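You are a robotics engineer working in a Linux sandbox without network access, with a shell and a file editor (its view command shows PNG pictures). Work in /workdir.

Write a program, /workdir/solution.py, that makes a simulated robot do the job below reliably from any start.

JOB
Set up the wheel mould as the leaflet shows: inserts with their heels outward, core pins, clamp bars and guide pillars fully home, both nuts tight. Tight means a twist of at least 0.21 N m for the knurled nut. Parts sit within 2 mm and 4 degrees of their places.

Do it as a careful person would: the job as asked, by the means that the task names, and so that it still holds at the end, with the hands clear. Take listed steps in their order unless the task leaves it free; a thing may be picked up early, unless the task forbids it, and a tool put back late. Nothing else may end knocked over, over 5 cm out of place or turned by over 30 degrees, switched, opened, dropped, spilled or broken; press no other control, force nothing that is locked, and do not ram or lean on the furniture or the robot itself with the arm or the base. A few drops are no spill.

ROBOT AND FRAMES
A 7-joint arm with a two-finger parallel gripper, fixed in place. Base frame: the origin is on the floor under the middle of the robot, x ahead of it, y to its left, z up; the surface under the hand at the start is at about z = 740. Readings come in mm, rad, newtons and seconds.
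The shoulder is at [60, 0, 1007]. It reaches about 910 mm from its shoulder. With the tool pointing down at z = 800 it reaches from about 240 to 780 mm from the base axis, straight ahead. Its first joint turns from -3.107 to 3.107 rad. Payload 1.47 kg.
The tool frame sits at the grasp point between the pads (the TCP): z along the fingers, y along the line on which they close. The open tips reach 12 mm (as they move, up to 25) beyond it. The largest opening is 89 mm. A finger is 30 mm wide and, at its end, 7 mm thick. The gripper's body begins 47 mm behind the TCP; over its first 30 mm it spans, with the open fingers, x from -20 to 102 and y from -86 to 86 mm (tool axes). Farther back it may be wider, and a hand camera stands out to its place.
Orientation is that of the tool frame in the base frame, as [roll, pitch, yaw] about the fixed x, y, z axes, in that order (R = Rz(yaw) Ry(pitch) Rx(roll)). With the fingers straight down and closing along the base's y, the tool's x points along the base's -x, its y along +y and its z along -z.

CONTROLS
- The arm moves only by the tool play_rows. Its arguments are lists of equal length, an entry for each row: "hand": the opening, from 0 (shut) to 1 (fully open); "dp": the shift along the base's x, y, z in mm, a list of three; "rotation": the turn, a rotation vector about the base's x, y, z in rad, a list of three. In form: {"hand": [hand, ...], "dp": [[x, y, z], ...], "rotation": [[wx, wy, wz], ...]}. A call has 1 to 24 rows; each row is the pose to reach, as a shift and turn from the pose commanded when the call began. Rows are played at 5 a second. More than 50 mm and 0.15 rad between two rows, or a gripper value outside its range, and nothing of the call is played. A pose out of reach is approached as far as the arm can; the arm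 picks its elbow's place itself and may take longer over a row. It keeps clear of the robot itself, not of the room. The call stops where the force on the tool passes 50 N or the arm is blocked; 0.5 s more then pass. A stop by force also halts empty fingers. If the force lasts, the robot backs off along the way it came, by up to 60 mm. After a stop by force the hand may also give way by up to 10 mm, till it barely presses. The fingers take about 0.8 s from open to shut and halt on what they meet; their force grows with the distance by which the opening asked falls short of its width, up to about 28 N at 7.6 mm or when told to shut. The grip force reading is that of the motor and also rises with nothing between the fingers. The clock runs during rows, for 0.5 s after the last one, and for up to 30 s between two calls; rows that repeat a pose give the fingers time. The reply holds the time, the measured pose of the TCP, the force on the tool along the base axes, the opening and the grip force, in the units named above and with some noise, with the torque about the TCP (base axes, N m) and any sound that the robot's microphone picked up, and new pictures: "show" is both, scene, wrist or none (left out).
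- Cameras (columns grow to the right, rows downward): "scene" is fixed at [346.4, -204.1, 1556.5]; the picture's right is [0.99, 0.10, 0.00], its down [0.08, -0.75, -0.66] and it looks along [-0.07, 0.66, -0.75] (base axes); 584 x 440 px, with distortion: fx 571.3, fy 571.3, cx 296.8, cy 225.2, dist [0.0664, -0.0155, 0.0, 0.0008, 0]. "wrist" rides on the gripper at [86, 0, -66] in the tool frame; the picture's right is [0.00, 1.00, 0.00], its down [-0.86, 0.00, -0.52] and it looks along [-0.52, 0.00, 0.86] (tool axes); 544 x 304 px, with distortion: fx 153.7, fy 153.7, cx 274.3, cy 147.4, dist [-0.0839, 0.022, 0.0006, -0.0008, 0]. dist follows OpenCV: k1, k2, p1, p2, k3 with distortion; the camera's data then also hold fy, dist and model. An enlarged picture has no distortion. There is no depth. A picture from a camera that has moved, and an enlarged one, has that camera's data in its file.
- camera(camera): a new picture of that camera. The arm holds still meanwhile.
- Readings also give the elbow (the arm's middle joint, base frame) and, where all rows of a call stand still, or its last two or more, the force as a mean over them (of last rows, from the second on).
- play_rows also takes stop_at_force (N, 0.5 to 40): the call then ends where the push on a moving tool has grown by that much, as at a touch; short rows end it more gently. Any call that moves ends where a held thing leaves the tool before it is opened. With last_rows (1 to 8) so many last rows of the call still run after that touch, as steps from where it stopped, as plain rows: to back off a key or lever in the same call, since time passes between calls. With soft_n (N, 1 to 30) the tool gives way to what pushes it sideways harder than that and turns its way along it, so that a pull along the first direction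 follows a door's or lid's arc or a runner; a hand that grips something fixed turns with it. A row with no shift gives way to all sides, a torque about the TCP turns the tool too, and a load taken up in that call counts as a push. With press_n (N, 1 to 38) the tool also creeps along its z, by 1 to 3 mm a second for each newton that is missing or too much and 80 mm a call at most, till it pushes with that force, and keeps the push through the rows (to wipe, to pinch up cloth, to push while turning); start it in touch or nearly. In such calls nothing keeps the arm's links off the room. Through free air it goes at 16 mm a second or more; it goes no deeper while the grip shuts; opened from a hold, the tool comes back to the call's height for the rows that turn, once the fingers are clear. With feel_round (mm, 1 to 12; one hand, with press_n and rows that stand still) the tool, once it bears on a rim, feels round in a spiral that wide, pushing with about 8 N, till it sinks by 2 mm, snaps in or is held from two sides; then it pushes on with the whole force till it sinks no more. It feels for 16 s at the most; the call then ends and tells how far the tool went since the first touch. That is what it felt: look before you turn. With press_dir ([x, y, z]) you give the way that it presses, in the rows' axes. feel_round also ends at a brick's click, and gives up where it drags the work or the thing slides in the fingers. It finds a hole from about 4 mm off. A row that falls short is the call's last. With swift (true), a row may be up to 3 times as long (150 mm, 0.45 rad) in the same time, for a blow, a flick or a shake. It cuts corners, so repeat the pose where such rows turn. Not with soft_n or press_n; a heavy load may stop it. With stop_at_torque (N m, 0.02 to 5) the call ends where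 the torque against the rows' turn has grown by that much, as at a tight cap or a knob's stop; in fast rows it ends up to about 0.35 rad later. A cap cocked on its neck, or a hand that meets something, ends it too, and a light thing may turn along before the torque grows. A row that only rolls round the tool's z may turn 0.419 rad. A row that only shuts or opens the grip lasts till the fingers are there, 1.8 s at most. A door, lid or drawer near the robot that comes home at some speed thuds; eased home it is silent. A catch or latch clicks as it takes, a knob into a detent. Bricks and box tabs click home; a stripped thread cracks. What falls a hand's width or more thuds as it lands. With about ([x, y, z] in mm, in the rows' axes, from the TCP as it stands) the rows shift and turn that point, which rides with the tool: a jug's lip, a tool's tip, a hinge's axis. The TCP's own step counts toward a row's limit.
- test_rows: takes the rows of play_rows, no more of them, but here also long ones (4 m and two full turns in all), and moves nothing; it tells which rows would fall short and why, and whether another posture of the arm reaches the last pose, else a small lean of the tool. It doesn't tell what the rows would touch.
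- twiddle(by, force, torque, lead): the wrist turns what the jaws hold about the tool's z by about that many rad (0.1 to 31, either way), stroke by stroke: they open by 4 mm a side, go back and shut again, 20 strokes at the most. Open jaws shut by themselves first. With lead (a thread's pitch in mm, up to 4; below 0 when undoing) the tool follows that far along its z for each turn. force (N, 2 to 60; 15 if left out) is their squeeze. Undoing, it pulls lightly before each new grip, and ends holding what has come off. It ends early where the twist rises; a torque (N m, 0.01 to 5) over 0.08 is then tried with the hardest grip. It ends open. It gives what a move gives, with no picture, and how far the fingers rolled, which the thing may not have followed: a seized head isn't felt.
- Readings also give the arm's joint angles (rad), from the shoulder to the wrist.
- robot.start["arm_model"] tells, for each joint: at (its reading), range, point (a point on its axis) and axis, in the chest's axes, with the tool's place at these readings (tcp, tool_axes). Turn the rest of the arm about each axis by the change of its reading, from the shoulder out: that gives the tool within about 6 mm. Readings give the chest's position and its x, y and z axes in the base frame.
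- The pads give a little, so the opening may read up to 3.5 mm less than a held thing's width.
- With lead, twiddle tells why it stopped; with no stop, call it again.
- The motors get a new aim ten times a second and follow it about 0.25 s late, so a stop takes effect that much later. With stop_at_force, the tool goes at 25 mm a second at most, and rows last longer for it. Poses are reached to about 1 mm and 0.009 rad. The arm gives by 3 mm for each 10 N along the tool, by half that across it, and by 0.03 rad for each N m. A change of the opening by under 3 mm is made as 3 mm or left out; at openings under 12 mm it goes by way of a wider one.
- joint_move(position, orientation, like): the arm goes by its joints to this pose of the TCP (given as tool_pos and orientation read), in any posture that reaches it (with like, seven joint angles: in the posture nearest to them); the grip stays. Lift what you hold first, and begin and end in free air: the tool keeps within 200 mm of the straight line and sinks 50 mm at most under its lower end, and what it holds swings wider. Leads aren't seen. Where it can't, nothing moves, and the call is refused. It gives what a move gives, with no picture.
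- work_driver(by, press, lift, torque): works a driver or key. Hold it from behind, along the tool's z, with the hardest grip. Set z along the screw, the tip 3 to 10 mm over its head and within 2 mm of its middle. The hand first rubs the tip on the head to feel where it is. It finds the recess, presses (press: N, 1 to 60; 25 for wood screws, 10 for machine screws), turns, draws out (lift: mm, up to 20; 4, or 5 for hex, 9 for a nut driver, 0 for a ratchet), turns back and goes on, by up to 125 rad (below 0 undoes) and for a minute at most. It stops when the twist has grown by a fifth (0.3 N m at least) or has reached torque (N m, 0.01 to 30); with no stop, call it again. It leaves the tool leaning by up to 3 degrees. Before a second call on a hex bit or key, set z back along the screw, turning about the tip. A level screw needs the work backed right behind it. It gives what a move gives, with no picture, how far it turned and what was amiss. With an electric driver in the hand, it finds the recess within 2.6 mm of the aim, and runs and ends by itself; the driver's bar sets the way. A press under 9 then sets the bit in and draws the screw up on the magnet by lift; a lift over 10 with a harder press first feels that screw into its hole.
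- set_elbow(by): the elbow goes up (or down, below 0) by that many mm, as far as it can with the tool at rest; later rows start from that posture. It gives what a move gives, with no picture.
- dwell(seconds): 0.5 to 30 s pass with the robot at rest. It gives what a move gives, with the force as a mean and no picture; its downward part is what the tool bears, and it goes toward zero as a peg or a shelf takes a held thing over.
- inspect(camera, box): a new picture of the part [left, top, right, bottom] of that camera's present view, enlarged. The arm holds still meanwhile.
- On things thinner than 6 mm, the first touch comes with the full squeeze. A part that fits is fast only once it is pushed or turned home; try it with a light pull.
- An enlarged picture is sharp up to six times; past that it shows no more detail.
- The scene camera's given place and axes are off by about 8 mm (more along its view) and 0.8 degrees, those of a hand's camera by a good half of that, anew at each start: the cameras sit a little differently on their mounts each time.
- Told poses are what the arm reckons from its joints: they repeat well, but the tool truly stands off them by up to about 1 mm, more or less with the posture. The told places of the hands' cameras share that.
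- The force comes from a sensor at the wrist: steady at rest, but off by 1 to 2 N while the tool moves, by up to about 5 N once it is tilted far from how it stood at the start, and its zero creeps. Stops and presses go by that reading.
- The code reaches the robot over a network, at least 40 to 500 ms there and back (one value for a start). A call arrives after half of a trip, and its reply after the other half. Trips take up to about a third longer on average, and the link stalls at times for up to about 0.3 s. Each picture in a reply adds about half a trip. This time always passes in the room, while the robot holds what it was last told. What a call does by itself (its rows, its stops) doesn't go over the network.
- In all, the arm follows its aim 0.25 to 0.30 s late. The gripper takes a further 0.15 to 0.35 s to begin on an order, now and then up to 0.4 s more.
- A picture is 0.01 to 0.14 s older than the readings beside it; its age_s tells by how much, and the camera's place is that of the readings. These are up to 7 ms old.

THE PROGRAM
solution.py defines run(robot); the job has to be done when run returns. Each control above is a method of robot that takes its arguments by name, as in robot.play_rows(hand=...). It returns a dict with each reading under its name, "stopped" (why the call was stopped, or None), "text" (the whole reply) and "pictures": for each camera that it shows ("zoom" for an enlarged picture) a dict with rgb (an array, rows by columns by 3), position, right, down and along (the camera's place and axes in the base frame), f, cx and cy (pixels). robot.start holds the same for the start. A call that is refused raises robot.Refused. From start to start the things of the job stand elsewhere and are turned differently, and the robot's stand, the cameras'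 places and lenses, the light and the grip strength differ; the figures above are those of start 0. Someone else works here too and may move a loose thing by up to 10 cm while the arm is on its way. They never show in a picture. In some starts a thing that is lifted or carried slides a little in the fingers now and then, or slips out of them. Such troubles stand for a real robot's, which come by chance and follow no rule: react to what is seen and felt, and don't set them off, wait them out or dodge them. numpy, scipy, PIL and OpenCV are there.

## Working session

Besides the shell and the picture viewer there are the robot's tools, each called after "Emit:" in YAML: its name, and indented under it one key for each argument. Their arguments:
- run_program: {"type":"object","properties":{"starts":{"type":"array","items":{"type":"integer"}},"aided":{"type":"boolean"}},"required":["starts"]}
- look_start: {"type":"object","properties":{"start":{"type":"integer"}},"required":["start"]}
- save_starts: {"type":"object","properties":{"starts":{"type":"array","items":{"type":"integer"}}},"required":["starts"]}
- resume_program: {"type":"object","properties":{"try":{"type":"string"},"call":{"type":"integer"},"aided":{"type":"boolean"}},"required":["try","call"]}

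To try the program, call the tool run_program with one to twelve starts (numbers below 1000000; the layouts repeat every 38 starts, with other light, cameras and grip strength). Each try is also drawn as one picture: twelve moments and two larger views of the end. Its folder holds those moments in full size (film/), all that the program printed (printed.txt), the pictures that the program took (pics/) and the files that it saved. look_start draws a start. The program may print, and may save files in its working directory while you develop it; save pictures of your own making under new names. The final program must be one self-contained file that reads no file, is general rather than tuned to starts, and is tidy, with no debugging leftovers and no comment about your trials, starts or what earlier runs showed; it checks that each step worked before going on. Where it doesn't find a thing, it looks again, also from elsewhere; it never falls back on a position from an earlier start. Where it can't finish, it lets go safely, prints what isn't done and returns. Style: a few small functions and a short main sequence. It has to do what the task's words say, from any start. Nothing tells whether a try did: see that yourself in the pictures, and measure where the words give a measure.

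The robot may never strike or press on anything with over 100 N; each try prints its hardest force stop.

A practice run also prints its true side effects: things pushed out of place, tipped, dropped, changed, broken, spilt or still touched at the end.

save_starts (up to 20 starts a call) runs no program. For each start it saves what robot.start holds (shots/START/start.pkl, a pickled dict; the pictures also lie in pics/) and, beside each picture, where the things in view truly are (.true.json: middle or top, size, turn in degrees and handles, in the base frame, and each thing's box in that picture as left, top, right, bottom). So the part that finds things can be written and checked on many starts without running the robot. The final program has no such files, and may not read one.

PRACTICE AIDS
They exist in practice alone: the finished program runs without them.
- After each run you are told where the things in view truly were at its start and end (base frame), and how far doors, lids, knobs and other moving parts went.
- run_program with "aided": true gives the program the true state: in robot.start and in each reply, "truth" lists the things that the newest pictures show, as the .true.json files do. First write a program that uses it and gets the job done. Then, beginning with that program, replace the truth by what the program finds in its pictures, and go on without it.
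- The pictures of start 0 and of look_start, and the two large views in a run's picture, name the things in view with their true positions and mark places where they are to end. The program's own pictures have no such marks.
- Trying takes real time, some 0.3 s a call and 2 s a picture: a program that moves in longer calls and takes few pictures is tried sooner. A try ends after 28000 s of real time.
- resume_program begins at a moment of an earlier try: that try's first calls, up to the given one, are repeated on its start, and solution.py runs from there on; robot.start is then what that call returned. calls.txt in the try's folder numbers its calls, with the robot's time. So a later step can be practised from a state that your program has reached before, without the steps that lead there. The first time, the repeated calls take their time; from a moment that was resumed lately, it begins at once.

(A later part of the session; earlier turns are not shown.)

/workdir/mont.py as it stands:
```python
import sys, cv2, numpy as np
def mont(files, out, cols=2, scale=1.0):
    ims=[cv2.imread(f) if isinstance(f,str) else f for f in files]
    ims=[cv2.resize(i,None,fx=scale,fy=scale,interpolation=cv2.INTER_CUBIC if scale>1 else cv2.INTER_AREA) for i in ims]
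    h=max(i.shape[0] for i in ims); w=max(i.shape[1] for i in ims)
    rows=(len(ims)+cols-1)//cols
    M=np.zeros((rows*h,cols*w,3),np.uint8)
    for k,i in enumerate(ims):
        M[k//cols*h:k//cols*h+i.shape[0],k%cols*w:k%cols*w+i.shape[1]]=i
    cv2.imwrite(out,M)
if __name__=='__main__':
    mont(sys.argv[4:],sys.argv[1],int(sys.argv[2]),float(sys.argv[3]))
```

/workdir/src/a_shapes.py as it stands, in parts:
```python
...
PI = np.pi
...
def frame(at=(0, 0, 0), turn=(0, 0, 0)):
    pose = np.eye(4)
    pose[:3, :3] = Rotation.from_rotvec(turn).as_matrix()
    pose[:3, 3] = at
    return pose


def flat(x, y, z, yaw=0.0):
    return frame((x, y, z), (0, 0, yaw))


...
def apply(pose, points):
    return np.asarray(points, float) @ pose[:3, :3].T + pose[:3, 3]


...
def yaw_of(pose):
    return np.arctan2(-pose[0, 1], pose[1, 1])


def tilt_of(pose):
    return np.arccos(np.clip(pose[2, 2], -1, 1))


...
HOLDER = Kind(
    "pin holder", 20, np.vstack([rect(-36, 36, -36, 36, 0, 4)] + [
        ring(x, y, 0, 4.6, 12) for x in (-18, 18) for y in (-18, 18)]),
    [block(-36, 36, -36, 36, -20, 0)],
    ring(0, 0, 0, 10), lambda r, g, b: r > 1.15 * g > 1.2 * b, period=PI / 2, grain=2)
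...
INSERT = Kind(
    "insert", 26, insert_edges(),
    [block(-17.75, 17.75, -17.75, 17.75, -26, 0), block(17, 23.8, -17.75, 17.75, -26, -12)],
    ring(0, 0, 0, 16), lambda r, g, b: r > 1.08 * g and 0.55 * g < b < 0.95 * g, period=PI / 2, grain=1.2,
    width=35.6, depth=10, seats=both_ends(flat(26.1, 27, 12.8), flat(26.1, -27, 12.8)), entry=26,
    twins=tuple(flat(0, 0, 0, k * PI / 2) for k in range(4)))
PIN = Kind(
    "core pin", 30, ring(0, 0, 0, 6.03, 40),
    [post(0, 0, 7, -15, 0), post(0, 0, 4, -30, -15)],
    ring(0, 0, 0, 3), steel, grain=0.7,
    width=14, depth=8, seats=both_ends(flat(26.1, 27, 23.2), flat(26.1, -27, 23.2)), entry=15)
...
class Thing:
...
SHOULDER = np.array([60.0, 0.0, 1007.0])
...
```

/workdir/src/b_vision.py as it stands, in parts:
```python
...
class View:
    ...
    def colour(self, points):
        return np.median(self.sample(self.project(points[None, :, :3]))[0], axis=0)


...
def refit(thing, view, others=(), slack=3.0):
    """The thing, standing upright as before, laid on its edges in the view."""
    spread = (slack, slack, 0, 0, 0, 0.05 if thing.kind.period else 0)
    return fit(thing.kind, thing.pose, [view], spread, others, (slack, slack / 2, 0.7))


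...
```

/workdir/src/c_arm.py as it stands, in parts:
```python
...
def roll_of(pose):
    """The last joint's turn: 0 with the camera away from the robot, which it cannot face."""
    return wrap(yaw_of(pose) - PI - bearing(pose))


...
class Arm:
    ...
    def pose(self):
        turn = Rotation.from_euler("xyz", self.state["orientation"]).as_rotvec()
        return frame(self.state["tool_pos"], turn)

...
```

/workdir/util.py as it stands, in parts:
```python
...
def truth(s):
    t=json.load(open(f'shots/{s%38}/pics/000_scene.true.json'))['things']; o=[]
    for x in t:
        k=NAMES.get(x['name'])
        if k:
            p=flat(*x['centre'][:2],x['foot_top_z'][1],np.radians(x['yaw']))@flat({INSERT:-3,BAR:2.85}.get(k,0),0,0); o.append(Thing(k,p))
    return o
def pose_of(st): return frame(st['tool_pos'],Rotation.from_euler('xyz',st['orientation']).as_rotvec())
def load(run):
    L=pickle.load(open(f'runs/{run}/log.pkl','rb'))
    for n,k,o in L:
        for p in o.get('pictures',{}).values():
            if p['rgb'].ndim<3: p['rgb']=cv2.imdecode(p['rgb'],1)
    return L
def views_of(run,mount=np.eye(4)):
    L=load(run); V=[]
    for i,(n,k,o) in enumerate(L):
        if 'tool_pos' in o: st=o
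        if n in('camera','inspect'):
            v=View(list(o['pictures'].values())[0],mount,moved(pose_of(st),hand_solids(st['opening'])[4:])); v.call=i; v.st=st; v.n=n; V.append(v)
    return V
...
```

```bash
cd /workdir && cat src/e_plan.py src/f_job.py; cat dev.py src/dev.py 2>/dev/null; cat s.sh c.py st.py util.py
```

```text
# ---------------------------------------------------------------- planning

SLACK = 7.0     # by which the open fingers are wider than the part


@dataclass(eq=False)
class Grasp:
    thing: Thing
    hold: np.ndarray        # the part's pose in the tool's frame
    width: float
    direct: bool            # whether the part can go into its seat like this
    cost: float             # how much less secure it is than the plain grasp

    @property
    def tool(self):
        return self.thing.pose @ inv(self.hold)

    @property
    def hang(self):
        """How far the part reaches below the TCP."""
        return self.tool[2, 3] - self.thing.bounds(0)[:, 2].min()


def room(solids, tool, opening):
    """How far the hand stays from the solids."""
    near = [solid for solid in solids if distance([solid], tool[:3, 3]) < 190]
    return distance(near, apply(tool, skin(hand_solids(opening)))).min()


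def grasps(thing):
    """All ways to take a part from above; a leaning hand reaches farther."""
    kind = thing.kind
    turns = {INSERT: np.arange(4) * PI / 2, BAR: (-PI / 2, PI / 2)}.get(kind, np.arange(24) * PI / 12)
    middle = flat(-2.85 if kind is BAR else 0, 0, 0)
    for lean, turn in product((0, 0.2, 0.35, 0.5, 0.65), turns):
        over_heel, edge = kind is INSERT and abs(np.sin(turn)) > 0.5, 13 * lean
        depth = min(kind.depth + 8 * lean, (10.5 if over_heel else kind.height - 3) - (15 - edge) * np.sin(lean))
        tool = middle @ tool_at(0, 0, -depth, turn, lean) @ flat(edge, 0, -tip_length(kind.width))
        if reachable(thing.pose @ tool):
            yield Grasp(thing, inv(tool), kind.width, lean == 0 and not over_heel, 5 * lean + 2 * over_heel)


def goals(bench, grasp):
    """The vacant seats that the hand can serve with this grasp, with their merits."""
    kind = grasp.thing.kind
    turns = [0] if kind.period else np.arange(12) * PI / 6
    for index in bench.vacant(kind):
        for turn in turns:
            seat = kind.seats[index] @ flat(0, 0, 0, turn)
            tool = bench.bolster.pose @ seat @ inv(grasp.hold)
            if reachable(tool) and reachable(at_height(tool, LOOKOUT)):
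                near = bench.leaflet + [s for t in bench.loose if t is not grasp.thing for s in t.solids()]
                yield min(room(near, tool, grasp.width + SLACK), 15) - abs(abs(roll_of(tool)) - 1), index, seat


def merit(bench, grasp):
    gap = room(bench.solids(but=grasp.thing), grasp.tool, grasp.width + SLACK)
    return min(gap, 10) - 10 * (gap < 1.5) - grasp.cost - 0.5 * abs(roll_of(grasp.tool))


def is_direct(bench, grasp):
    return grasp.direct and (not grasp.thing.kind.period or any(goal[0] > 0 for goal in goals(bench, grasp)))


def best_grasp(bench, things):
    """The grasp with most room; one that leads straight to a seat is preferred."""
    ranked = [(merit(bench, grasp) + 8 * is_direct(bench, grasp), grasp)
              for thing in things for grasp in grasps(thing)]
    return max(ranked, key=lambda pair: pair[0], default=(-99, None))


def free_place(bench, grasp):
    """A pose on the bench at which the held part can be set down and taken better."""
    thing, solids, places = grasp.thing, bench.solids(but=grasp.thing), []
    spots = [bench.bolster.pose @ flat(x, y, 0) for x in range(-220, 221, 20) for y in range(-170, 61, 20)]
    spots = [at_height(spot, TABLE + thing.kind.height) for spot in spots
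             if 340 < norm(spot[:2, 3] - SHOULDER[:2]) < 620]
    for spot in sorted(spots, key=lambda spot: -distance(solids, raised(spot, 8 - thing.kind.height)[:3, 3]))[:4]:
        for turn in np.arange(12) * PI / 6:
            there = Thing(thing.kind, spot @ flat(0, 0, 0, turn))
            tool = there.pose @ inv(grasp.hold)
            if reachable(tool) and abs(roll_of(tool)) < (2.6 if tilt_of(tool) > PI - 0.1 else 1.2):
                gap = min(room(solids, tool, grasp.width + SLACK),
                          distance(solids, skin(there.solids())).min(), 20)
                later = best_grasp(bench, [there])[0] if thing.kind.period else 0
                places.append((gap + later - abs(roll_of(tool)), there.pose))
    if not places:
        raise Trouble("there is no free place on the bench")
    return max(places, key=lambda place: place[0])[1]


# ---------------------------------------------------------------- handling

def sight(bench, thing):
    """Fits a loose part anew in a close picture."""
    view = bench.arm.look(thing.bounds(12))
    found = best_twin(thing, view, bench.solids(but=thing))
    LOG('sight', found.score, found.pose[:2, 3] - thing.pose[:2, 3])
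    if found.score < 0.55:
        raise Trouble(f"the {thing.kind.name} is not where it was")
    thing.pose = found.pose


def take(bench, grasp):
    arm, thing = bench.arm, grasp.thing
    arm.grip(grasp.width + SLACK)
    bench.travel(at_height(grasp.tool, LOOKOUT))
    sight(bench, thing)
    arm.go(at_height(grasp.tool, LOOKOUT), raised(grasp.tool, thing.kind.depth + 25))
    sight(bench, thing)
    arm.go(raised(grasp.tool, thing.kind.depth + 6))
    if arm.move(grasp.tool, step=4, stop_at_force=6):
        raise Trouble(f"the fingers met something beside the {thing.kind.name}")
    arm.grip(0)
    if abs(arm.state["opening"] - grasp.width) > 3:
        raise Trouble(f"the fingers missed the {thing.kind.name}")
    grasp.hold = inv(arm.pose) @ thing.pose
    grasp.hold[1, 3] = (grasp.hold[:3, :3] @ ((2.85, 0, 0) if thing.kind is BAR else (0, 0, 0)))[1]
    bench.loose.remove(thing)


def check_hold(bench, grasp):
    """Measures how the part lies in the fingers; it may have slid."""
    arm, kind = bench.arm, grasp.thing.kind
    held = Thing(kind, arm.pose @ grasp.hold)
    found = fit(kind, held.pose, [arm.look(held.bounds(12))], (3, 3, 3, 0.05, 0.05, 0.03), reaches=(5, 3, 1.5, 0.7, 0.4))
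    hold = inv(arm.pose) @ found.pose
    LOG('hand', kind.name, found.score, hold[:3, 3] - grasp.hold[:3, 3], np.degrees(rotvec(hold @ inv(grasp.hold))), arm.state['opening'])
    if found.score < 0.6 or abs(arm.state["opening"] - grasp.width) > 3:
        raise Trouble(f"the {kind.name} has slipped")
    if norm(rotvec(hold @ inv(grasp.hold))) < 0.03:
        hold[:3, :3] = grasp.hold[:3, :3]
    grasp.hold = hold
    return found


def set_aside(bench, grasp):
    arm, thing = bench.arm, grasp.thing
    thing.pose = free_place(bench, grasp)
    LOG('aside', (inv(bench.bolster.pose) @ thing.pose)[:2, 3], roll_of(grasp.tool))
    bench.travel(raised(grasp.tool, 12), grasp.hang)
    check_hold(bench, grasp)
    arm.go(raised(grasp.tool, 5))
    met = arm.touch(9, force=6)
    LOG('set', met, arm.pose[2, 3] - grasp.tool[2, 3])
    arm.grip(grasp.width + SLACK)
    bench.loose.append(thing)


def lower(arm, goal, name):
    """Lowers the held part to the goal, feeling for the way where it bears on a rim."""
    for attempt in range(4):
        met = arm.move(raised(goal, -1.5), step=2, stop_at_force=6 if attempt == 0 else 10)
        LOG('down', bool(met), (inv(goal) @ arm.pose)[:3, 3] * (1, 1, -1))
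        if arm.pose[2, 3] < goal[2, 3] + 2:
            return
        arm.play([arm.aim] * 4, press_n=12, feel_round=3)
        LOG('feel', (arm.state['stopped'] or '')[16:60], (inv(goal) @ arm.pose)[:3, 3] * (1, 1, -1), arm.state['contact_force'])
        arm.move(arm.pose)
        if arm.pose[2, 3] < goal[2, 3] + 1.5:
            return
        goal = at_height(arm.pose, goal[2, 3])
    raise Trouble(f"the {name} does not go in")


def tighten(arm, seat):
    """Runs the nut down its stud; the tool is set on the stud's axis before each go."""
    def twiddle(by, torque):
        arm.state = arm.robot.twiddle(by=by, force=20, torque=torque, lead=1.25)
        arm.aim, arm.opening = arm.pose, arm.state["opening"]
        LOG('twiddle', arm.state['stopped'], arm.state['fingers rolled'], arm.pose[:3, 3] - seat[:3, 3])
        return arm.state["stopped"] or ""

    for _ in range(6):
        if "torque asked" in twiddle(31, 0.25):
            twiddle(1, 0.31)
            return
        arm.go(tool_at(*seat[:2, 3], arm.aim[2, 3], yaw_of(arm.aim) + PI))
    raise Trouble("the nut does not get tight")


def install(bench, grasp):
    arm, kind = bench.arm, grasp.thing.kind
    _, index, seat = max(goals(bench, grasp), key=lambda goal: goal[0])

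    def tool(height):
        return raised(bench.bolster.pose @ seat @ inv(grasp.hold), height)

    bench.travel(at_height(tool(0), CLEAR + grasp.hang), grasp.hang)
    bench.check_bolster(check_hold(bench, grasp).solids())
    arm.go(at_height(tool(0), arm.aim[2, 3]), tool(kind.entry + 10))
    bench.check_bolster(check_hold(bench, grasp).solids())
    arm.close_in(tool(kind.entry + 2))
    LOG('over', (inv(tool(kind.entry + 2)) @ arm.pose)[:3, 3] * (1, 1, -1), np.degrees(rotvec(inv(tool(0)) @ arm.pose)))
    lower(arm, tool({BAR: 8, NUT: 8}.get(kind, 0)), kind.name)
    if kind is NUT:
        tighten(arm, bench.bolster.pose @ seat)
    arm.grip(grasp.width + SLACK)
    arm.go(raised(arm.aim, 45))
    placed = Thing(kind, bench.bolster.pose @ kind.seats[index])
    found = fit(kind, placed.pose, [arm.look(placed.bounds())], (2, 2, 4, 0, 0, 0.02), reaches=(4, 3, 1.5, 0.7, 0.4))
    LOG('SEATED', kind.name, index, found.score, (inv(placed.pose) @ found.pose)[:3, 3])
    bench.filled.append((kind, index))


def run(robot):
    arm = Arm(robot)
    bench = Bench(arm)
    fails = 0
    LOG(bench.bolster.score, bench.bolster.pose[:2, 3], arm.mount[:3, 3], rotvec(arm.mount) * 1000)
    LOG(len(bench.loose), [t.kind.name[-3:] + '%.2f' % t.score for t in bench.loose[-4:]])
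    for kind in STEPS:
        while bench.vacant(kind):
            try:
                score, grasp = best_grasp(bench, [thing for thing in bench.loose if thing.kind is kind])
                if grasp is None:
                    raise Trouble(f"no {kind.name} is to be seen")
                direct = is_direct(bench, grasp)
                LOG('GRASP', kind.name, score, direct, grasp.thing.pose[:2, 3], roll_of(grasp.tool), PI - tilt_of(grasp.tool), room(bench.solids(but=grasp.thing), grasp.tool, grasp.width + SLACK))
                take(bench, grasp)
                (install if direct else set_aside)(bench, grasp)
            except Trouble as trouble:
                LOG('TROUBLE', trouble, arm.state['opening'])
                fails += 1
                if fails > 4 or (arm.opening == 0 and arm.state['opening'] > 5):
                    raise
                arm.go(at_height(arm.aim, LOOKOUT))
                arm.grip(FULL_OPENING)
                bench.survey()
                LOG(len(bench.loose), [t.kind.name[-3:] + '%.2f' % t.score for t in bench.loose[-4:]])
    arm.go(at_height(arm.aim, LOOKOUT + 50))


import pickle as _pk, time as _time, traceback as _tb
np.set_printoptions(precision=2, suppress=True, linewidth=200)
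_LOG = open('log.txt', 'w')
def LOG(*a):
    print('[%d]' % (len(REC.log) - 1), *[round(float(x), 2) if isinstance(x, (float, np.floating)) else x for x in a], file=_LOG, flush=True)
class _Rec:
    def __init__(s, r): s._r = r; s.log = [('start', {}, r.start)]; s.start = r.start; s.Refused = r.Refused
    def __getattr__(s, n):
        def f(**k):
            o = getattr(s._r, n)(**k); s.log.append((n, k, o))
            if o.get('stopped') and 'stop_at_force' not in k: LOG('STOP', n, o['stopped'])
            if o.get('sound'): LOG('SOUND', o['sound'])
            return o
        return f
_run = run
def run(robot):
    global REC
    REC = _Rec(robot); t0 = _time.time()
    try: _run(REC)
    except Exception: LOG(_tb.format_exc()); print(_tb.format_exc()[-90:])
    finally:
        import cv2
        for n, k, o in REC.log:
            for p in o.get('pictures', {}).values(): p['rgb'] = cv2.imencode('.png', p['rgb'])[1]
        _pk.dump(REC.log, open('log.pkl', 'wb')); print('real', round(_time.time() - t0), 'calls', len(REC.log))
for d in runs/$1_start*; do echo "== $d"; grep -E "TROUBLE|STOP|SOUND|aside|set |feel|Trouble|Error" $d/log.txt | grep -v -E "twiddle the twist at|it sank and" | cut -c1-170; done
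from util import *
L=load(sys.argv[1])
for i in range(int(sys.argv[2]),int(sys.argv[3])+1):
    n,k,o=L[i]
    if 'tool_pos' in o: print(i,n[:4],len(k.get('dp',[])),np.array(k.get('dp',[0])[-1]).round(1),o['tool_pos'],'F',o['contact_force'],o['opening'],np.array(o['joint angles']),o['elbow'][2],(o['stopped'] or '')[:70],[x for x in o if x not in L[3][2] and x not in('mean force','stopped')])
import sys,glob,re,numpy as np,collections
np.set_printoptions(precision=2,suppress=True,linewidth=200)
D=collections.defaultdict(list)
for f in sorted(g for a in sys.argv[1:] for g in glob.glob(f'runs/{a}_start*/log.txt')):
    kind=''
    for l in open(f):
        m=re.match(r'\[\d+\] (\w+) (.*)',l)
        if not m: continue
        key,rest=m.groups(); nums=[float(x) for x in re.findall(r'-?\d+\.?\d*(?:e-?\d+)?',rest)]
        if key=='GRASP': kind=re.match(r'[a-z ]+',rest).group().strip(); D[key,kind].append([nums[0],nums[-1]])
        if key in('hand','sight','bolster','over','SEATED'): D[key,kind].append(nums)
        if key=='down': D[key,kind].append([('True' in rest)*1.]+nums)
for k in sorted(D):
    a=np.array(D[k]); print(k,len(a),'\n   med',np.median(a,0),'min',a.min(0),'max',a.max(0))
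import pickle,json,time,glob,sys
from mont import mont
exec(''.join(open(f).read() for f in sorted(glob.glob('src/[a-e]_*.py'))))
np.set_printoptions(precision=2,suppress=True,linewidth=200)
NAMES={'cavity insert':INSERT,'core pin':PIN,'clamp bar':BAR,'guide pillar':PILLAR,'knurled nut':NUT,'core pin holder':HOLDER}
def truth(s):
    t=json.load(open(f'shots/{s%38}/pics/000_scene.true.json'))['things']; o=[]
    for x in t:
        k=NAMES.get(x['name'])
        if k:
            p=flat(*x['centre'][:2],x['foot_top_z'][1],np.radians(x['yaw']))@flat({INSERT:-3,BAR:2.85}.get(k,0),0,0); o.append(Thing(k,p))
    return o
def pose_of(st): return frame(st['tool_pos'],Rotation.from_euler('xyz',st['orientation']).as_rotvec())
def load(run):
    L=pickle.load(open(f'runs/{run}/log.pkl','rb'))
    for n,k,o in L:
        for p in o.get('pictures',{}).values():
            if p['rgb'].ndim<3: p['rgb']=cv2.imdecode(p['rgb'],1)
    return L
def views_of(run,mount=np.eye(4)):
    L=load(run); V=[]
    for i,(n,k,o) in enumerate(L):
        if 'tool_pos' in o: st=o
        if n in('camera','inspect'):
            v=View(list(o['pictures'].values())[0],mount,moved(pose_of(st),hand_solids(st['opening'])[4:])); v.call=i; v.st=st; v.n=n; V.append(v)
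    return V
def show(v,things=(),k=1.5):
    im=cv2.resize(v.rgb[...,::-1],None,fx=k,fy=k,interpolation=cv2.INTER_CUBIC)
    for t in things:
        P=apply(t.pose,t.kind.edges[:,:3]); P=P[v.sees(P,t.solids())]
        for u in v.project(P): cv2.circle(im,tuple(np.round(((u+.5)*k-.5)*8).astype(int).tolist()),6,(0,0,255),-1,cv2.LINE_AA,3)
    return im
```

```bash
cd /workdir && for s in 12 17 18; do echo == $s; tail -n 22 runs/013_start$s/log.txt | cut -c1-200; done; python3 c.py 013_start12 298 306;  python3 c.py 013_start17 163 170; python3 c.py 013_start18 311 318
```

```text
== 12
[295] GRASP clamp bar 8.22 False [182.92 338.55] 0.06 0.35 12.1
[298] sight 0.94 [0.02 0.69]
[301] sight 0.98 [-0.51 -0.34]
[304] aside [-220.   10.] -0.15
[305] TROUBLE the arm fell short of its aim 25.5
[305] Traceback (most recent call last):
  File "solution.py", line 1007, in run
    try: _run(REC)
         ~~~~^^^^^
  File "solution.py", line 976, in run
    (install if direct else set_aside)(bench, grasp)
    ~~~~~~~~~~~~~~~~~~~~~~~~~~~~~~~~~~^^^^^^^^^^^^^^
  File "solution.py", line 896, in set_aside
    bench.travel(raised(grasp.tool, 12), grasp.hang)
    ~~~~~~~~~~~~^^^^^^^^^^^^^^^^^^^^^^^^^^^^^^^^^^^^
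  File "solution.py", line 686, in travel
    arm.go(at_height(arm.aim, CLEAR + hang))
    ~~~~~~^^^^^^^^^^^^^^^^^^^^^^^^^^^^^^^^^^
  File "solution.py", line 552, in go
    raise Trouble("the arm fell short of its aim")
<run_path>.Trouble: the arm fell short of its aim

== 17
[158] elbow 0.75
[160] elbow 0.41
[161] sight 0.85 [0.14 0.58]
[164] sight 0.7 [ 0.15 -0.45]
[169] TROUBLE the arm fell short of its aim 36.0
[169] Traceback (most recent call last):
  File "solution.py", line 1007, in run
    try: _run(REC)
         ~~~~^^^^^
  File "solution.py", line 976, in run
    (install if direct else set_aside)(bench, grasp)
    ~~~~~~~~~~~~~~~~~~~~~~~~~~~~~~~~~~^^^^^^^^^^^^^^
  File "solution.py", line 944, in install
    bench.travel(at_height(tool(0), CLEAR + grasp.hang), grasp.hang)
    ~~~~~~~~~~~~^^^^^^^^^^^^^^^^^^^^^^^^^^^^^^^^^^^^^^^^^^^^^^^^^^^^
  File "solution.py", line 695, in travel
    arm.go(*max(ways, key=lambda way: gap(way) // 4))
    ~~~~~~^^^^^^^^^^^^^^^^^^^^^^^^^^^^^^^^^^^^^^^^^^^
  File "solution.py", line 552, in go
    raise Trouble("the arm fell short of its aim")
<run_path>.Trouble: the arm fell short of its aim

== 18
[376] elbow 0.67
[378] elbow 0.67
[384] 5 ['der0.99', 'nut0.96', 'nut0.94', 'lar0.88']
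[384] TROUBLE no clamp bar is to be seen 88.5
[391] elbow 0.82
[393] elbow 0.82
[395] elbow 0.74
[397] elbow 0.75
[399] elbow 0.97
[401] elbow 0.97
[404] elbow 1.15
[407] joint_move 0.1 [ 0.61 -0.35 -0.09  2.33 -0.04  1.17 -1.81]
[416] 5 ['nut1.00', 'der1.00', 'nut0.99', 'lar0.89']
[416] TROUBLE no clamp bar is to be seen 88.5
[416] Traceback (most recent call last):
  File "solution.py", line 1007, in run
    try: _run(REC)
         ~~~~^^^^^
  File "solution.py", line 972, in run
    raise Trouble(f"no {kind.name} is to be seen")
<run_path>.Trouble: no clamp bar is to be seen

299 play 1 [0.  0.7 0.2] [184.4, 334.9, 900.5] F [0.3, -0.2, -0.1] 31.9 [ 1.38 -0.52 -0.2   2.85 -0.17  0.47  0.05] 1285.9  []
300 play 5 [  0.   -0.1 -98.3] [184.3, 334.5, 801.9] F [0.3, -0.1, -0.1] 31.9 [ 1.45 -0.14 -0.28  2.93 -0.11 -0.01 -0.01] 1303.9  []
302 play 3 [ -0.4  -0.3 -19. ] [183.9, 334.3, 783.1] F [0.2, -0.1, 0.0] 31.9 [ 1.73 -0.04 -0.55  2.93 -0.07 -0.1  -0.03] 1302.1  []
303 play 6 [  0.   -0.  -12.1] [183.0, 336.9, 776.4] F [0.3, -0.1, -0.1] 31.9 [ 1.82  0.   -0.53  2.92  0.26 -0.12 -0.23] 1300.1  []
304 play 2 [0. 0. 0.] [183.1, 336.9, 776.5] F [0.5, -0.7, 1.3] 25.5 [ 1.82  0.   -0.53  2.92  0.26 -0.12 -0.24] 1300.1  ['out of reach, approached as far as the arm can']
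305 play 5 [ 0.   0.  84.1] [183.1, 336.9, 776.5] F [0.5, -0.3, 1.6] 25.5 [ 1.82  0.   -0.53  2.92  0.26 -0.12 -0.24] 1300.1  ['out of reach, approached as far as the arm can']
163 play 5 [ -0.1   0.  -85.3] [183.5, 453.5, 815.1] F [0.5, 0.3, -0.8] 42.8 [ 0.82  0.81  0.79  1.57  2.5  -1.04 -2.66] 1182.0  []
165 play 3 [  0.2  -0.7 -19.2] [183.6, 452.4, 795.9] F [0.6, 0.2, -0.5] 42.8 [ 0.83  0.83  0.78  1.59  2.48 -1.   -2.63] 1176.0  []
166 play 8 [  0.1   0.  -16.1] [184.0, 452.5, 779.9] F [0.7, 0.1, -0.8] 42.8 [ 0.84  0.86  0.76  1.6   2.46 -0.97 -2.62] 1170.1  []
167 play 2 [0. 0. 0.] [184.0, 452.6, 780.0] F [0.7, 0.4, -0.8] 36.0 [ 0.84  0.86  0.76  1.59  2.46 -0.97 -2.62] 1170.1  []
168 play 5 [ 0.   0.  84.1] [183.9, 452.7, 863.2] F [0.6, 0.4, -3.2] 36.0 [ 0.79  0.75  0.84  1.53  2.55 -1.13 -2.69] 1197.1  []
169 play 12 [134.3 143.7   0.3] [238.1, 511.1, 863.5] F [0.6, 0.5, -3.2] 36.0 [ 0.76  1.31  1.46  1.06  1.85 -1.6  -3.06] 1077.1  ['out of reach, approached as far as the arm can']
311 play 3 [ 0.2  0.4 -1. ] [394.4, 413.0, 826.7] F [-0.5, -0.3, -1.8] 25.7 [ 1.05  0.39 -0.17  1.97  0.09  0.8   0.04] 1258.9  []
312 play 17 [ -0.9  -0.3 -22. ] [394.2, 413.0, 824.2] F [-0.1, -0.3, -1.6] 25.7 [ 1.05  0.39 -0.17  1.98  0.09  0.78  0.04] 1259.1 stopped in row 6: the force on the tool changed by as much as was aske ['stopped in row 6']
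313 play 4 [0. 0. 0.] [393.6, 411.5, 804.7] F [5.8, 2.8, 3.1] 25.7 [ 1.    0.41 -0.12  2.    0.11  0.72  0.  ] 1254.9  ['the tool went since the first touch']
314 play 3 [0.  0.  0.4] [393.9, 411.4, 804.8] F [6.8, 2.7, 1.9] 25.7 [ 1.    0.41 -0.13  2.    0.11  0.72  0.03] 1254.1  []
315 play 2 [0. 0. 0.] [393.8, 411.5, 804.8] F [-0.4, -0.4, 0.4] 32.0 [ 1.    0.41 -0.13  2.    0.11  0.72  0.03] 1254.1  []
316 play 4 [ 0.  0. 45.] [389.3, 409.6, 845.8] F [-0.5, -0.1, 0.3] 32.0 [ 1.    0.34 -0.13  1.98  0.09  0.84  0.05] 1266.0  []
317 play 4 [ 0.   0.  54.2] [389.7, 409.7, 899.6] F [0.1, -0.2, -0.2] 32.0 [ 1.    0.26 -0.13  1.92  0.07  0.97  0.07] 1276.9  []
318 play 2 [0. 0. 0.] [389.7, 409.8, 899.5] F [-0.1, -0.2, -0.2] 88.5 [ 1.    0.26 -0.13  1.92  0.07  0.97  0.07] 1276.9  []Traceback (most recent call last):
  File "/workdir/c.py", line 4, in <module>
    n,k,o=L[i]
          ~^^^
IndexError: list index out of range
Traceback (most recent call last):
  File "/workdir/c.py", line 4, in <module>
    n,k,o=L[i]
          ~^^^
IndexError: list index out of range
```

View /workdir/start0/pics/000_scene.png

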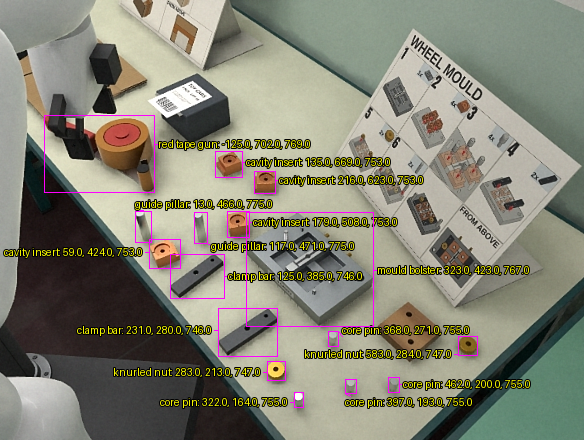

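```bash
cd /workdir && python3 - <<'E'
from util import *
L=load('013_start17')
print(json.dumps(L[0][2]['arm_model'])[:1800])
for i in range(128,170):
    n,k,o=L[i]
    if 'joint angles' in o: print(i,n[:6],np.array(o['tool_pos']).round(),np.array(o['joint angles']),round(roll_of(pose_of(o)),2),round(PI-tilt_of(pose_of(o)),2))
E
grep -E "GRASP|aside|TROUB" runs/013_start17/log.txt; echo; grep -E "GRASP|sight|hand|SEATED|TROUB|down|feel" runs/013_start16/log.txt | head -50
```

```text
{"at": [1.1568, -0.30578, -0.0096, 2.01882, -0.00314, 1.42873, -1.99439], "range": [[-3.05433, 3.05433], [-2.02458, 2.05949], [-3.05433, 3.05433], [-0.05236, 3.15905], [-3.05433, 3.05433], [-1.65806, 3.10669], [-3.05433, 3.05433]], "point": [[60.0, 0.0, 0.0], [60.0, 0.0, 0.0], [24.5, -80.7, 279.4], [45.1, -35.1, 295.2], [188.9, 284.0, 323.4], [188.9, 284.0, 323.4], [220.1, 353.3, 226.3]], "axis": [[0.0, 0.0, 1.0], [-0.9155, 0.4023, 0.0], [-0.1211, -0.2756, 0.9536], [-0.9118, 0.4106, 0.0029], [0.406, 0.9028, -0.1418], [-0.912, 0.4102, -0.0002], [0.0001, -0.0003, -1.0]], "slides": [false, false, false, false, false, false, false], "tcp": [220.1, 353.3, 76.5], "tool_axes": [[-1.0, -0.0009, -0.0001], [-0.0009, 1.0, -0.0003], [0.0001, -0.0003, -1.0]]}
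130 play_r [280. 558. 826.] [ 1.53  0.63 -0.41  1.63  0.29  0.94 -1.34] 1.16 0.0
131 play_r [280. 558. 824.] [ 1.53  0.63 -0.41  1.64  0.29  0.93 -1.34] 1.16 0.0
132 play_r [281. 558. 824.] [ 1.53  0.63 -0.41  1.65  0.29  0.92 -1.34] 1.16 0.01
133 play_r [280. 558. 822.] [ 1.53  0.64 -0.41  1.64  0.29  0.93 -1.34] 1.16 0.0
134 play_r [280. 558. 794.] [ 1.53  0.68 -0.41  1.65  0.33  0.88 -1.36] 1.16 0.0
135 play_r [280. 558. 793.] [ 1.53  0.68 -0.4   1.65  0.33  0.87 -1.37] 1.17 0.0
136 play_r [280. 558. 838.] [ 1.53  0.61 -0.41  1.63  0.28  0.96 -1.34] 1.17 0.0
138 play_r [280. 558. 838.] [ 1.53  0.61 -0.41  1.63  0.28  0.96 -1.34] 1.17 0.0
139 play_r [280. 558. 849.] [ 1.53  0.59 -0.41  1.62  0.27  0.98 -1.33] 1.17 0.0
140 play_r [156. 790. 900.] [ 1.82  1.06 -0.67  0.97  0.5   0.79  0.22] -0.35 0.51
142 play_r [157. 790. 900.] [ 1.82  1.06 -0.67  0.96  0.5   0.79  0.22] -0.35 0.51
143 play_r [156. 791. 810.] [ 1.8   1.17 -0.6   1.    0.51  0.63  0.21] -0.34 0.5
145 play_r [156. 790. 792.] [ 1.8   1.2  -0.59  1.    0.51  0.6   0.21] -0.34 0.5
146 play_r [156. 790. 776.] [ 1.79  1.23 -0.59  0.98  0.51  0.59  0.23] -0.35 0.5
147 play_r [156. 790. 776.] [ 1.79  1.23 -0.59  0.98  0.51  0.59  0.23] -0.35 0.5
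148 play_r [156. 790. 860.] [ 1.82  1.1  -0.65  0.99  0.51  0.72  0.21] -0.35 0.5
149 play_r [182. 447. 860.] [ 2.1  -0.04 -0.85  2.65 -0.3   0.01  0.23] -0.0 0.5
150 set_el [182. 447. 861.] [ 2.1  -0.04 -0.85  2.65 -0.31  0.02  0.24] -0.0 0.5
151 play_r [182. 447. 788.] [ 1.6   0.29 -0.1   2.33  2.08 -0.07 -1.89] -0.0 0.5
153 play_r [182. 446. 781.] [ 1.66  0.31 -0.17  2.32  2.14 -0.05 -1.95] 0.0 0.5
154 play_r [182. 447. 776.] [ 1.69  0.33 -0.21  2.31  2.17 -0.03 -1.98] 0.0 0.5
155 play_r [182. 447. 777.] [ 1.69  0.33 -0.21  2.31  2.17 -0.03 -1.98] 0.0 0.5
156 play_r [182. 447. 777.] [ 1.69  0.33 -0.21  2.31  2.17 -0.03 -1.98] 0.0 0.5
157 play_r [182. 446. 849.] [ 0.55  0.28  0.98  2.24  2.19 -0.37 -2.15] 0.0 0.5
158 set_el [182. 446. 848.] [ 0.55  0.28  0.98  2.24  2.2  -0.37 -2.16] 0.0 0.5
159 play_r [183. 452. 900.] [ 0.67  0.82  1.11  1.51  2.38 -1.28 -2.58] 0.0 0.01
160 set_el [183. 452. 900.] [ 0.9   0.64  0.66  1.47  2.73 -1.16 -2.83] 0.0 0.01
162 play_r [184. 453. 900.] [ 0.9   0.65  0.66  1.47  2.72 -1.17 -2.83] 0.01 0.01
163 play_r [184. 454. 815.] [ 0.82  0.81  0.79  1.57  2.5  -1.04 -2.66] 0.0 0.0
165 play_r [184. 452. 796.] [ 0.83  0.83  0.78  1.59  2.48 -1.   -2.63] -0.0 0.0
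166 play_r [184. 452. 780.] [ 0.84  0.86  0.76  1.6   2.46 -0.97 -2.62] -0.0 0.0
167 play_r [184. 453. 780.] [ 0.84  0.86  0.76  1.59  2.46 -0.97 -2.62] -0.0 0.0
168 play_r [184. 453. 863.] [ 0.79  0.75  0.84  1.53  2.55 -1.13 -2.69] -0.0 0.0
169 play_r [238. 511. 864.] [ 0.76  1.31  1.46  1.06  1.85 -1.6  -3.06] 0.49 0.0
[39] GRASP insert 17.78 True [ 16.75 630.72] 0.44 0.0 14.49
[64] GRASP insert 17.41 True [ 92.77 494.51] 1.17 0.0 25.88
[90] GRASP insert 8.91 False [204.63 704.09] -0.19 0.2 39.16
[100] aside [ -20. -170.] 0.0
[108] GRASP insert 18.0 True [182.99 452.65] 0.0 0.0 16.68
[137] GRASP insert 7.33 False [158.33 794.62] -0.35 0.5 20.89
[147] aside [ -20. -170.] 0.0
[155] GRASP insert 18.0 True [183.56 452.31] 0.01 0.0 16.68
[169] TROUBLE the arm fell short of its aim 36.0
    (install if direct else set_aside)(bench, grasp)

[37] GRASP insert 17.86 True [106.11 444.92] 0.27 0.0 24.32
[40] sight 0.9 [ 1.15 -1.39]
[43] sight 0.86 [-0.14 -0.19]
[49] hand insert 0.91 [-0.29  0.19  0.12] [ 0.37 -0.39  0.1 ] 36.0
[53] hand insert 0.9 [ 0.24  0.03 -0.09] [ 0.03 -0.37  0.18] 36.0
[59] down False [-0.02  0.04 -0.03]
[62] SEATED insert 1 0.93 [0.01 0.35 0.28]
[62] GRASP insert 17.62 True [337.21 627.46] 0.76 0.0 55.57
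[66] sight 0.94 [-0.47  0.89]
[69] sight 0.86 [ 0.33 -0.32]
[77] hand insert 0.78 [-0.74  0.43 -0.27] [ 0.1  -0.15  0.21] 36.0
[81] hand insert 0.76 [-0.21 -0.37  0.41] [ 0.03 -0.32  0.2 ] 36.0
[87] down True [-0.18 -0.04 25.56]
[88] feel : it sank and bears again, or is held from t [ 5.46  0.16 -0.43] [-0.6, 0.1, -1.1]
[92] SEATED insert 3 0.37 [ 1.38 -0.67  1.72]
[92] GRASP insert 17.6 True [237.57 366.78] -0.79 0.0 17.18
[96] sight 0.98 [ 0.56 -1.26]
[99] sight 0.99 [ 0.05 -0.19]
[105] hand insert 0.9 [ 0.21  0.24 -0.11] [ 0.16 -0.5   0.01] 36.0
[109] hand insert 0.91 [-0.15  0.27  0.32] [ 0.31 -0.48  0.04] 36.0
[115] down False [-0.52  0.68 -0.31]
[118] SEATED insert 2 0.93 [-0.1   0.17  0.44]
[118] GRASP insert 9.02 True [196.45 586.67] -1.34 0.0 1.69
[122] sight 0.98 [ 0.4  -0.39]
[125] sight 0.87 [ 0.18 -0.04]
[131] hand insert 0.92 [ 0.09  0.2  -0.25] [-0.13 -0.55 -0.1 ] 36.0
[135] hand insert 0.95 [-0.18  0.21  0.14] [-0.   -0.32 -0.06] 36.0
[141] down False [-0.11  0.39  0.  ]
[144] SEATED insert 0 0.94 [-0.18  0.32  0.22]
[144] GRASP core pin 17.98 True [417.96 576.57] 0.03 0.0 22.45
[148] sight 0.75 [ 0.56 -0.17]
[151] sight 1.0 [-0.15 -0.46]
[157] hand core pin 1.0 [ 0.    0.5  -0.08] [1.11 0.39 0.  ] 14.0
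[161] hand core pin 0.93 [-0.07 -0.16 -0.15] [1.22 0.17 0.  ] 14.0
[167] down False [ 0.16  0.29 -0.37]
[170] SEATED core pin 0 0.95 [ 0.03 -0.08 -0.55]
[170] GRASP core pin 17.95 True [319.36 321.94] -0.11 0.0 38.32
[173] sight 1.0 [-0.18 -0.18]
[176] sight 1.0 [-0.03 -0.65]
[182] hand core pin 1.0 [-0.22  0.07  0.07] [ 0.91  0.03 -0.  ] 14.0
[186] hand core pin 1.0 [ 0.25 -0.23 -0.23] [ 0.92  0.02 -0.  ] 14.0
[192] down False [ 0.45 -0.02 -0.14]
[195] SEATED core pin 1 0.97 [ 0.08 -0.24 -0.25]
[195] GRASP core pin 17.94 True [444.21 158.25] -0.13 0.0 24.83
[198] sight 0.93 [ 0.21 -0.2 ]
[201] sight 1.0 [ 0.18 -0.2 ]
[207] hand core pin 0.95 [-0.31 -0.3  -0.38] [-2.07  0.5  -0.  ] 14.0
[211] hand core pin 0.95 [ 0.12  0.08 -0.2 ] [ 0.   -0.11  0.  ] 14.0
[217] down True [-0.33 -1.27 14.76]
[218] feel : it sank and bears again, or is held from t [-3.81 -4.5  -0.3 ] [0.0, 0.0, 0.7]
```

```bash
cd /workdir && head -2 runs/013_start16/log.txt; python3 - <<'E'
from util import *
V=[v for v in views_of('013_start16') if v.call in (40,43,49,66,69,77,81,92)]
print([v.call for v in V])
ims=[cv2.resize(v.rgb[...,::-1],(480,270)) for v in V]
cv2.imwrite('v/a.png',np.vstack([np.hstack(ims[:3]),np.hstack(ims[3:6]),np.hstack(ims[6:8]+[ims[7]*0])]))
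E
```

```text
[37] 0.89 [389.27 416.46] [ 5.11 -0.14  6.12] [ 6.61 -1.   -2.75]
[37] 15 ['pin0.89', 'nut0.89', 'nut0.84', 'bar0.80']
[40, 43, 49, 66, 69, 77, 81, 92]
```

View /workdir/v/a.png

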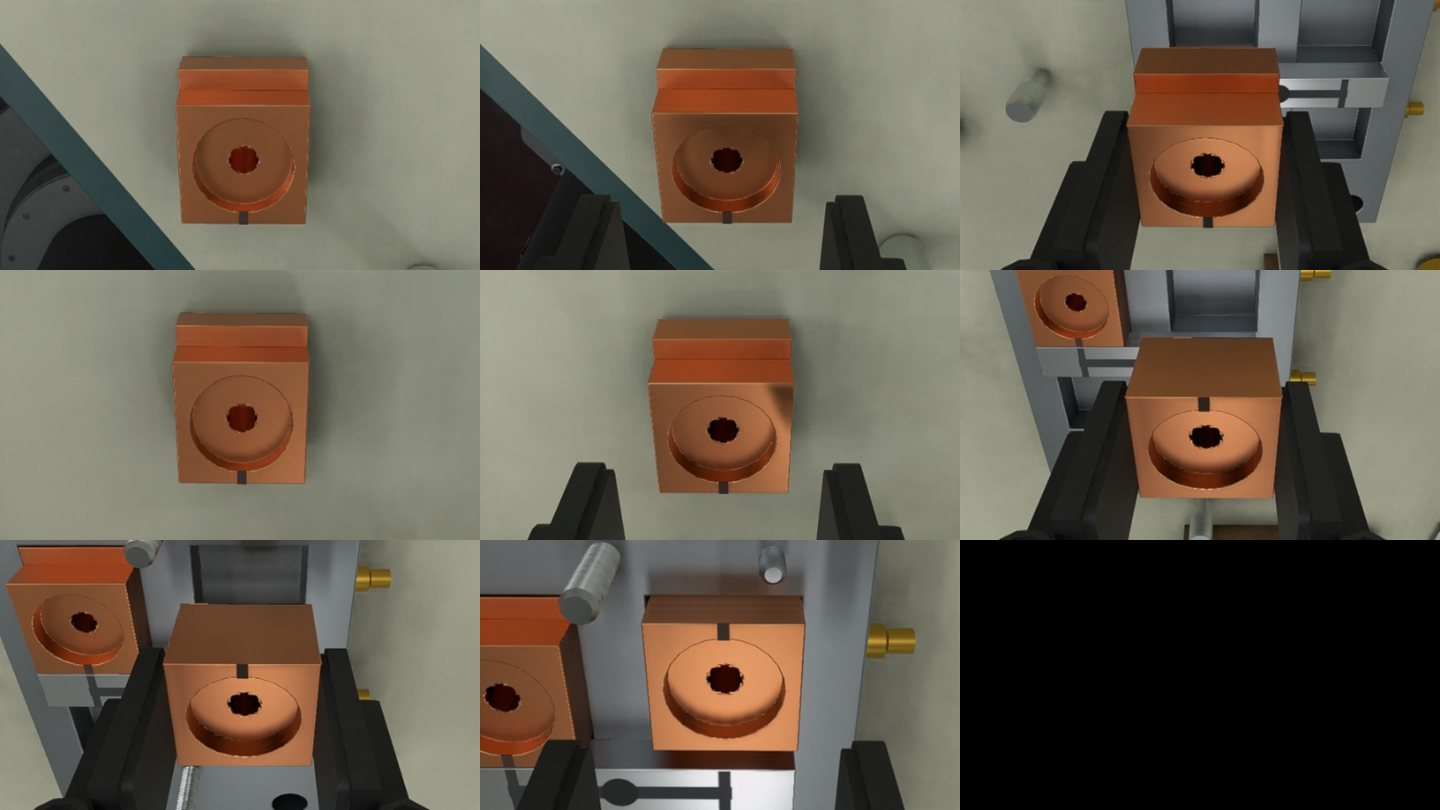

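```bash
cd /workdir && python3 c.py 013_start16 64 77; python3 - <<'E'
from util import *
mount=frame((5.11,-0.14,6.12),np.array((6.61,-1,-2.75))/1000)
V={v.call:v for v in views_of('013_start16',mount)}
for c in (40,43,66,69):
    v=V[c]; p=pose_of(v.st)
    t=Thing(INSERT,flat(p[0,3],p[1,3],766,yaw_of(p)+PI))
    for tw in INSERT.twins:
        r=refit(Thing(INSERT,t.pose@tw),v); print(c,round(r.score,2),v.colour(apply(r.pose,[(-16,0,0),(-15.5,0,0),(-16.5,0,0)])),end=' | ')
    print()
E
```

```text
64 play 3 [ 0.   0.  11.1] [352.2, 415.7, 848.3] F [0.2, -0.2, 0.2] 42.8 [ 0.95  0.27  0.01  2.06 -0.    0.8  -1.4 ] 1274.7  []
65 play 9 [-14.9 211.9  51.3] [337.6, 628.1, 899.6] F [-0.1, -0.1, 0.3] 42.8 [ 1.15  0.89  0.02  0.92 -0.02  1.34 -0.76] 1150.9  []
67 play 1 [-0.6  0.6  0.2] [336.8, 628.0, 899.4] F [0.2, -0.4, 0.2] 42.8 [ 1.15  0.89  0.02  0.92 -0.01  1.34 -0.74] 1152.1  []
68 play 5 [ -0.    0.1 -85.1] [336.9, 628.0, 814.3] F [0.1, -0.3, 0.1] 42.8 [ 1.16  0.94 -0.02  1.08  0.01  1.13 -0.76] 1138.0  []
70 play 24 [  0.2  -0.2 -16.4] [337.3, 628.0, 798.0] F [0.0, -0.4, 0.2] 42.8 [ 1.41  1.01 -0.46  1.07  0.43  1.15  1.79] 1122.0  []
71 play 7 [-0.1 -0.  -2.4] [337.3, 628.2, 795.8] F [0.2, -0.4, 0.1] 42.8 [ 1.44  1.03 -0.52  1.07  0.49  1.15  2.18] 1119.0  []
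72 play 8 [ -0.1  -0.1 -16. ] [336.9, 627.8, 779.8] F [0.0, -0.5, 0.3] 42.8 [ 1.44  1.05 -0.51  1.08  0.49  1.12  2.18] 1113.3  []
73 play 2 [0. 0. 0.] [336.9, 627.8, 780.0] F [0.0, -0.6, 0.5] 36.0 [ 1.44  1.05 -0.51  1.08  0.49  1.12  2.17] 1113.3  []
74 play 5 [ 0.   0.  84.2] [337.0, 627.9, 864.1] F [-0.2, -0.3, -2.5] 36.0 [ 1.44  0.97 -0.57  0.98  0.48  1.31  2.19] 1136.1  []
75 play 24 [  41.4 -134.6   -0. ] [378.5, 492.9, 863.2] F [0.1, -0.3, -2.2] 36.0 [ 1.14  0.5  -0.17  1.68  0.1   0.97 -0.6 ] 1240.1  []
76 play 11 [ 12.1 -39.3   0.3] [390.5, 453.5, 864.1] F [0.0, -0.4, -2.4] 36.0 [ 0.97  0.41 -0.03  1.8   0.02  0.93 -1.43] 1255.0  []
40 0.89 [58.82 47.2  41.76] | 40 0.66 [120.96  74.8   46.06] | 40 0.72 [123.62  76.42  46.93] | 40 0.63 [125.87  78.    47.89] | 
43 0.85 [51.2  41.44 35.77] | 43 0.69 [99.75 62.08 37.15] | 43 0.74 [84.65 52.57 30.71] | 43 0.67 [122.8   76.7   47.15] | 
66 0.95 [55.73 44.81 39.58] | 66 0.71 [153.91  96.83  61.32] | 66 0.86 [136.52  85.24  53.56] | 66 0.72 [125.81  77.25  48.12] | 
69 0.84 [48.   38.77 34.12] | 69 0.73 [192.28 124.61  80.59] | 69 0.86 [145.57  90.26  57.4 ] | 69 0.76 [113.38  70.83  43.56] | 
```

```bash
cd /workdir && ls shots | tr '\n' ' '; python3 - <<'E'
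from util import *
import os
for s in sorted(map(int,os.listdir('shots'))):
    T=truth(s); r=[(round(norm(t.pose[:2,3]-SHOULDER[:2])),t.kind.name[-4:]) for t in T if t.kind is not HOLDER]; r.sort()
    t=json.load(open(f'shots/{s%38}/pics/000_scene.true.json'))['things']
    b=[x for x in t if 'bolster' in x['name']][0]
    print(s,len(r),r[:2],r[-2:],round(norm(np.array(b['centre'][:2])-SHOULDER[:2])),[round(x.pose[2,3]) for x in T if x.kind is PIN])
E
grep -h -B3 -A3 "TROUBLE" runs/011_start2/log.txt runs/013_start15/log.txt | cut -c1-220
```

```text
0 1 10 11 12 13 14 15 16 17 18 19 2 3 4 5 6 7 8 9 0 14 [(308, ' nut'), (309, ' pin')] [(643, 'sert'), (675, 'sert')] 498 [770, 770, 770, 770]
1 14 [(380, ' bar'), (432, 'sert')] [(670, 'sert'), (741, ' nut')] 538 [770, 770, 770, 770]
2 14 [(429, ' nut'), (466, ' bar')] [(778, 'sert'), (778, 'sert')] 608 [770, 770, 770, 770]
3 14 [(266, 'llar'), (275, ' bar')] [(568, ' pin'), (577, 'sert')] 424 [770, 770, 770, 770]
4 14 [(375, ' nut'), (423, ' bar')] [(701, ' bar'), (802, 'sert')] 576 [770, 770, 770, 770]
5 14 [(273, ' pin'), (295, ' bar')] [(678, ' pin'), (721, ' nut')] 489 [770, 770, 770, 770]
[141] sight 0.85 [-0.24 -0.05]
[144] aside [-140. -170.] -0.12
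[145] STOP play_rows stopped in row 4: the held thing left the tool; the commanded pose is now the measured one
[145] TROUBLE the arm was stopped on its way: stopped in row 4: the held thing left the tool; the commanded pose is now the measured one 0.0
[164] 12 ['nut0.85', 'lar0.84', 'bar0.82', 'nut0.82']
[164] GRASP insert 7.16 False [323.43 731.25] -0.68 0.5 34.41
[167] sight 0.96 [0.3  0.74]
--
[42] sight 0.93 [ 0.54 -0.58]
[45] sight 0.87 [-0.33 -0.2 ]
[49] STOP play_rows stopped in row 4: the held thing left the tool; the commanded pose is now the measured one
[49] TROUBLE the arm was stopped in row 4: the held thing left the tool 0.0
[55] elbow 0.64
[57] elbow 0.64
[59] elbow 0.87Traceback (most recent call last):
  File "<stdin>", line 6, in <module>
IndexError: list index out of range
```

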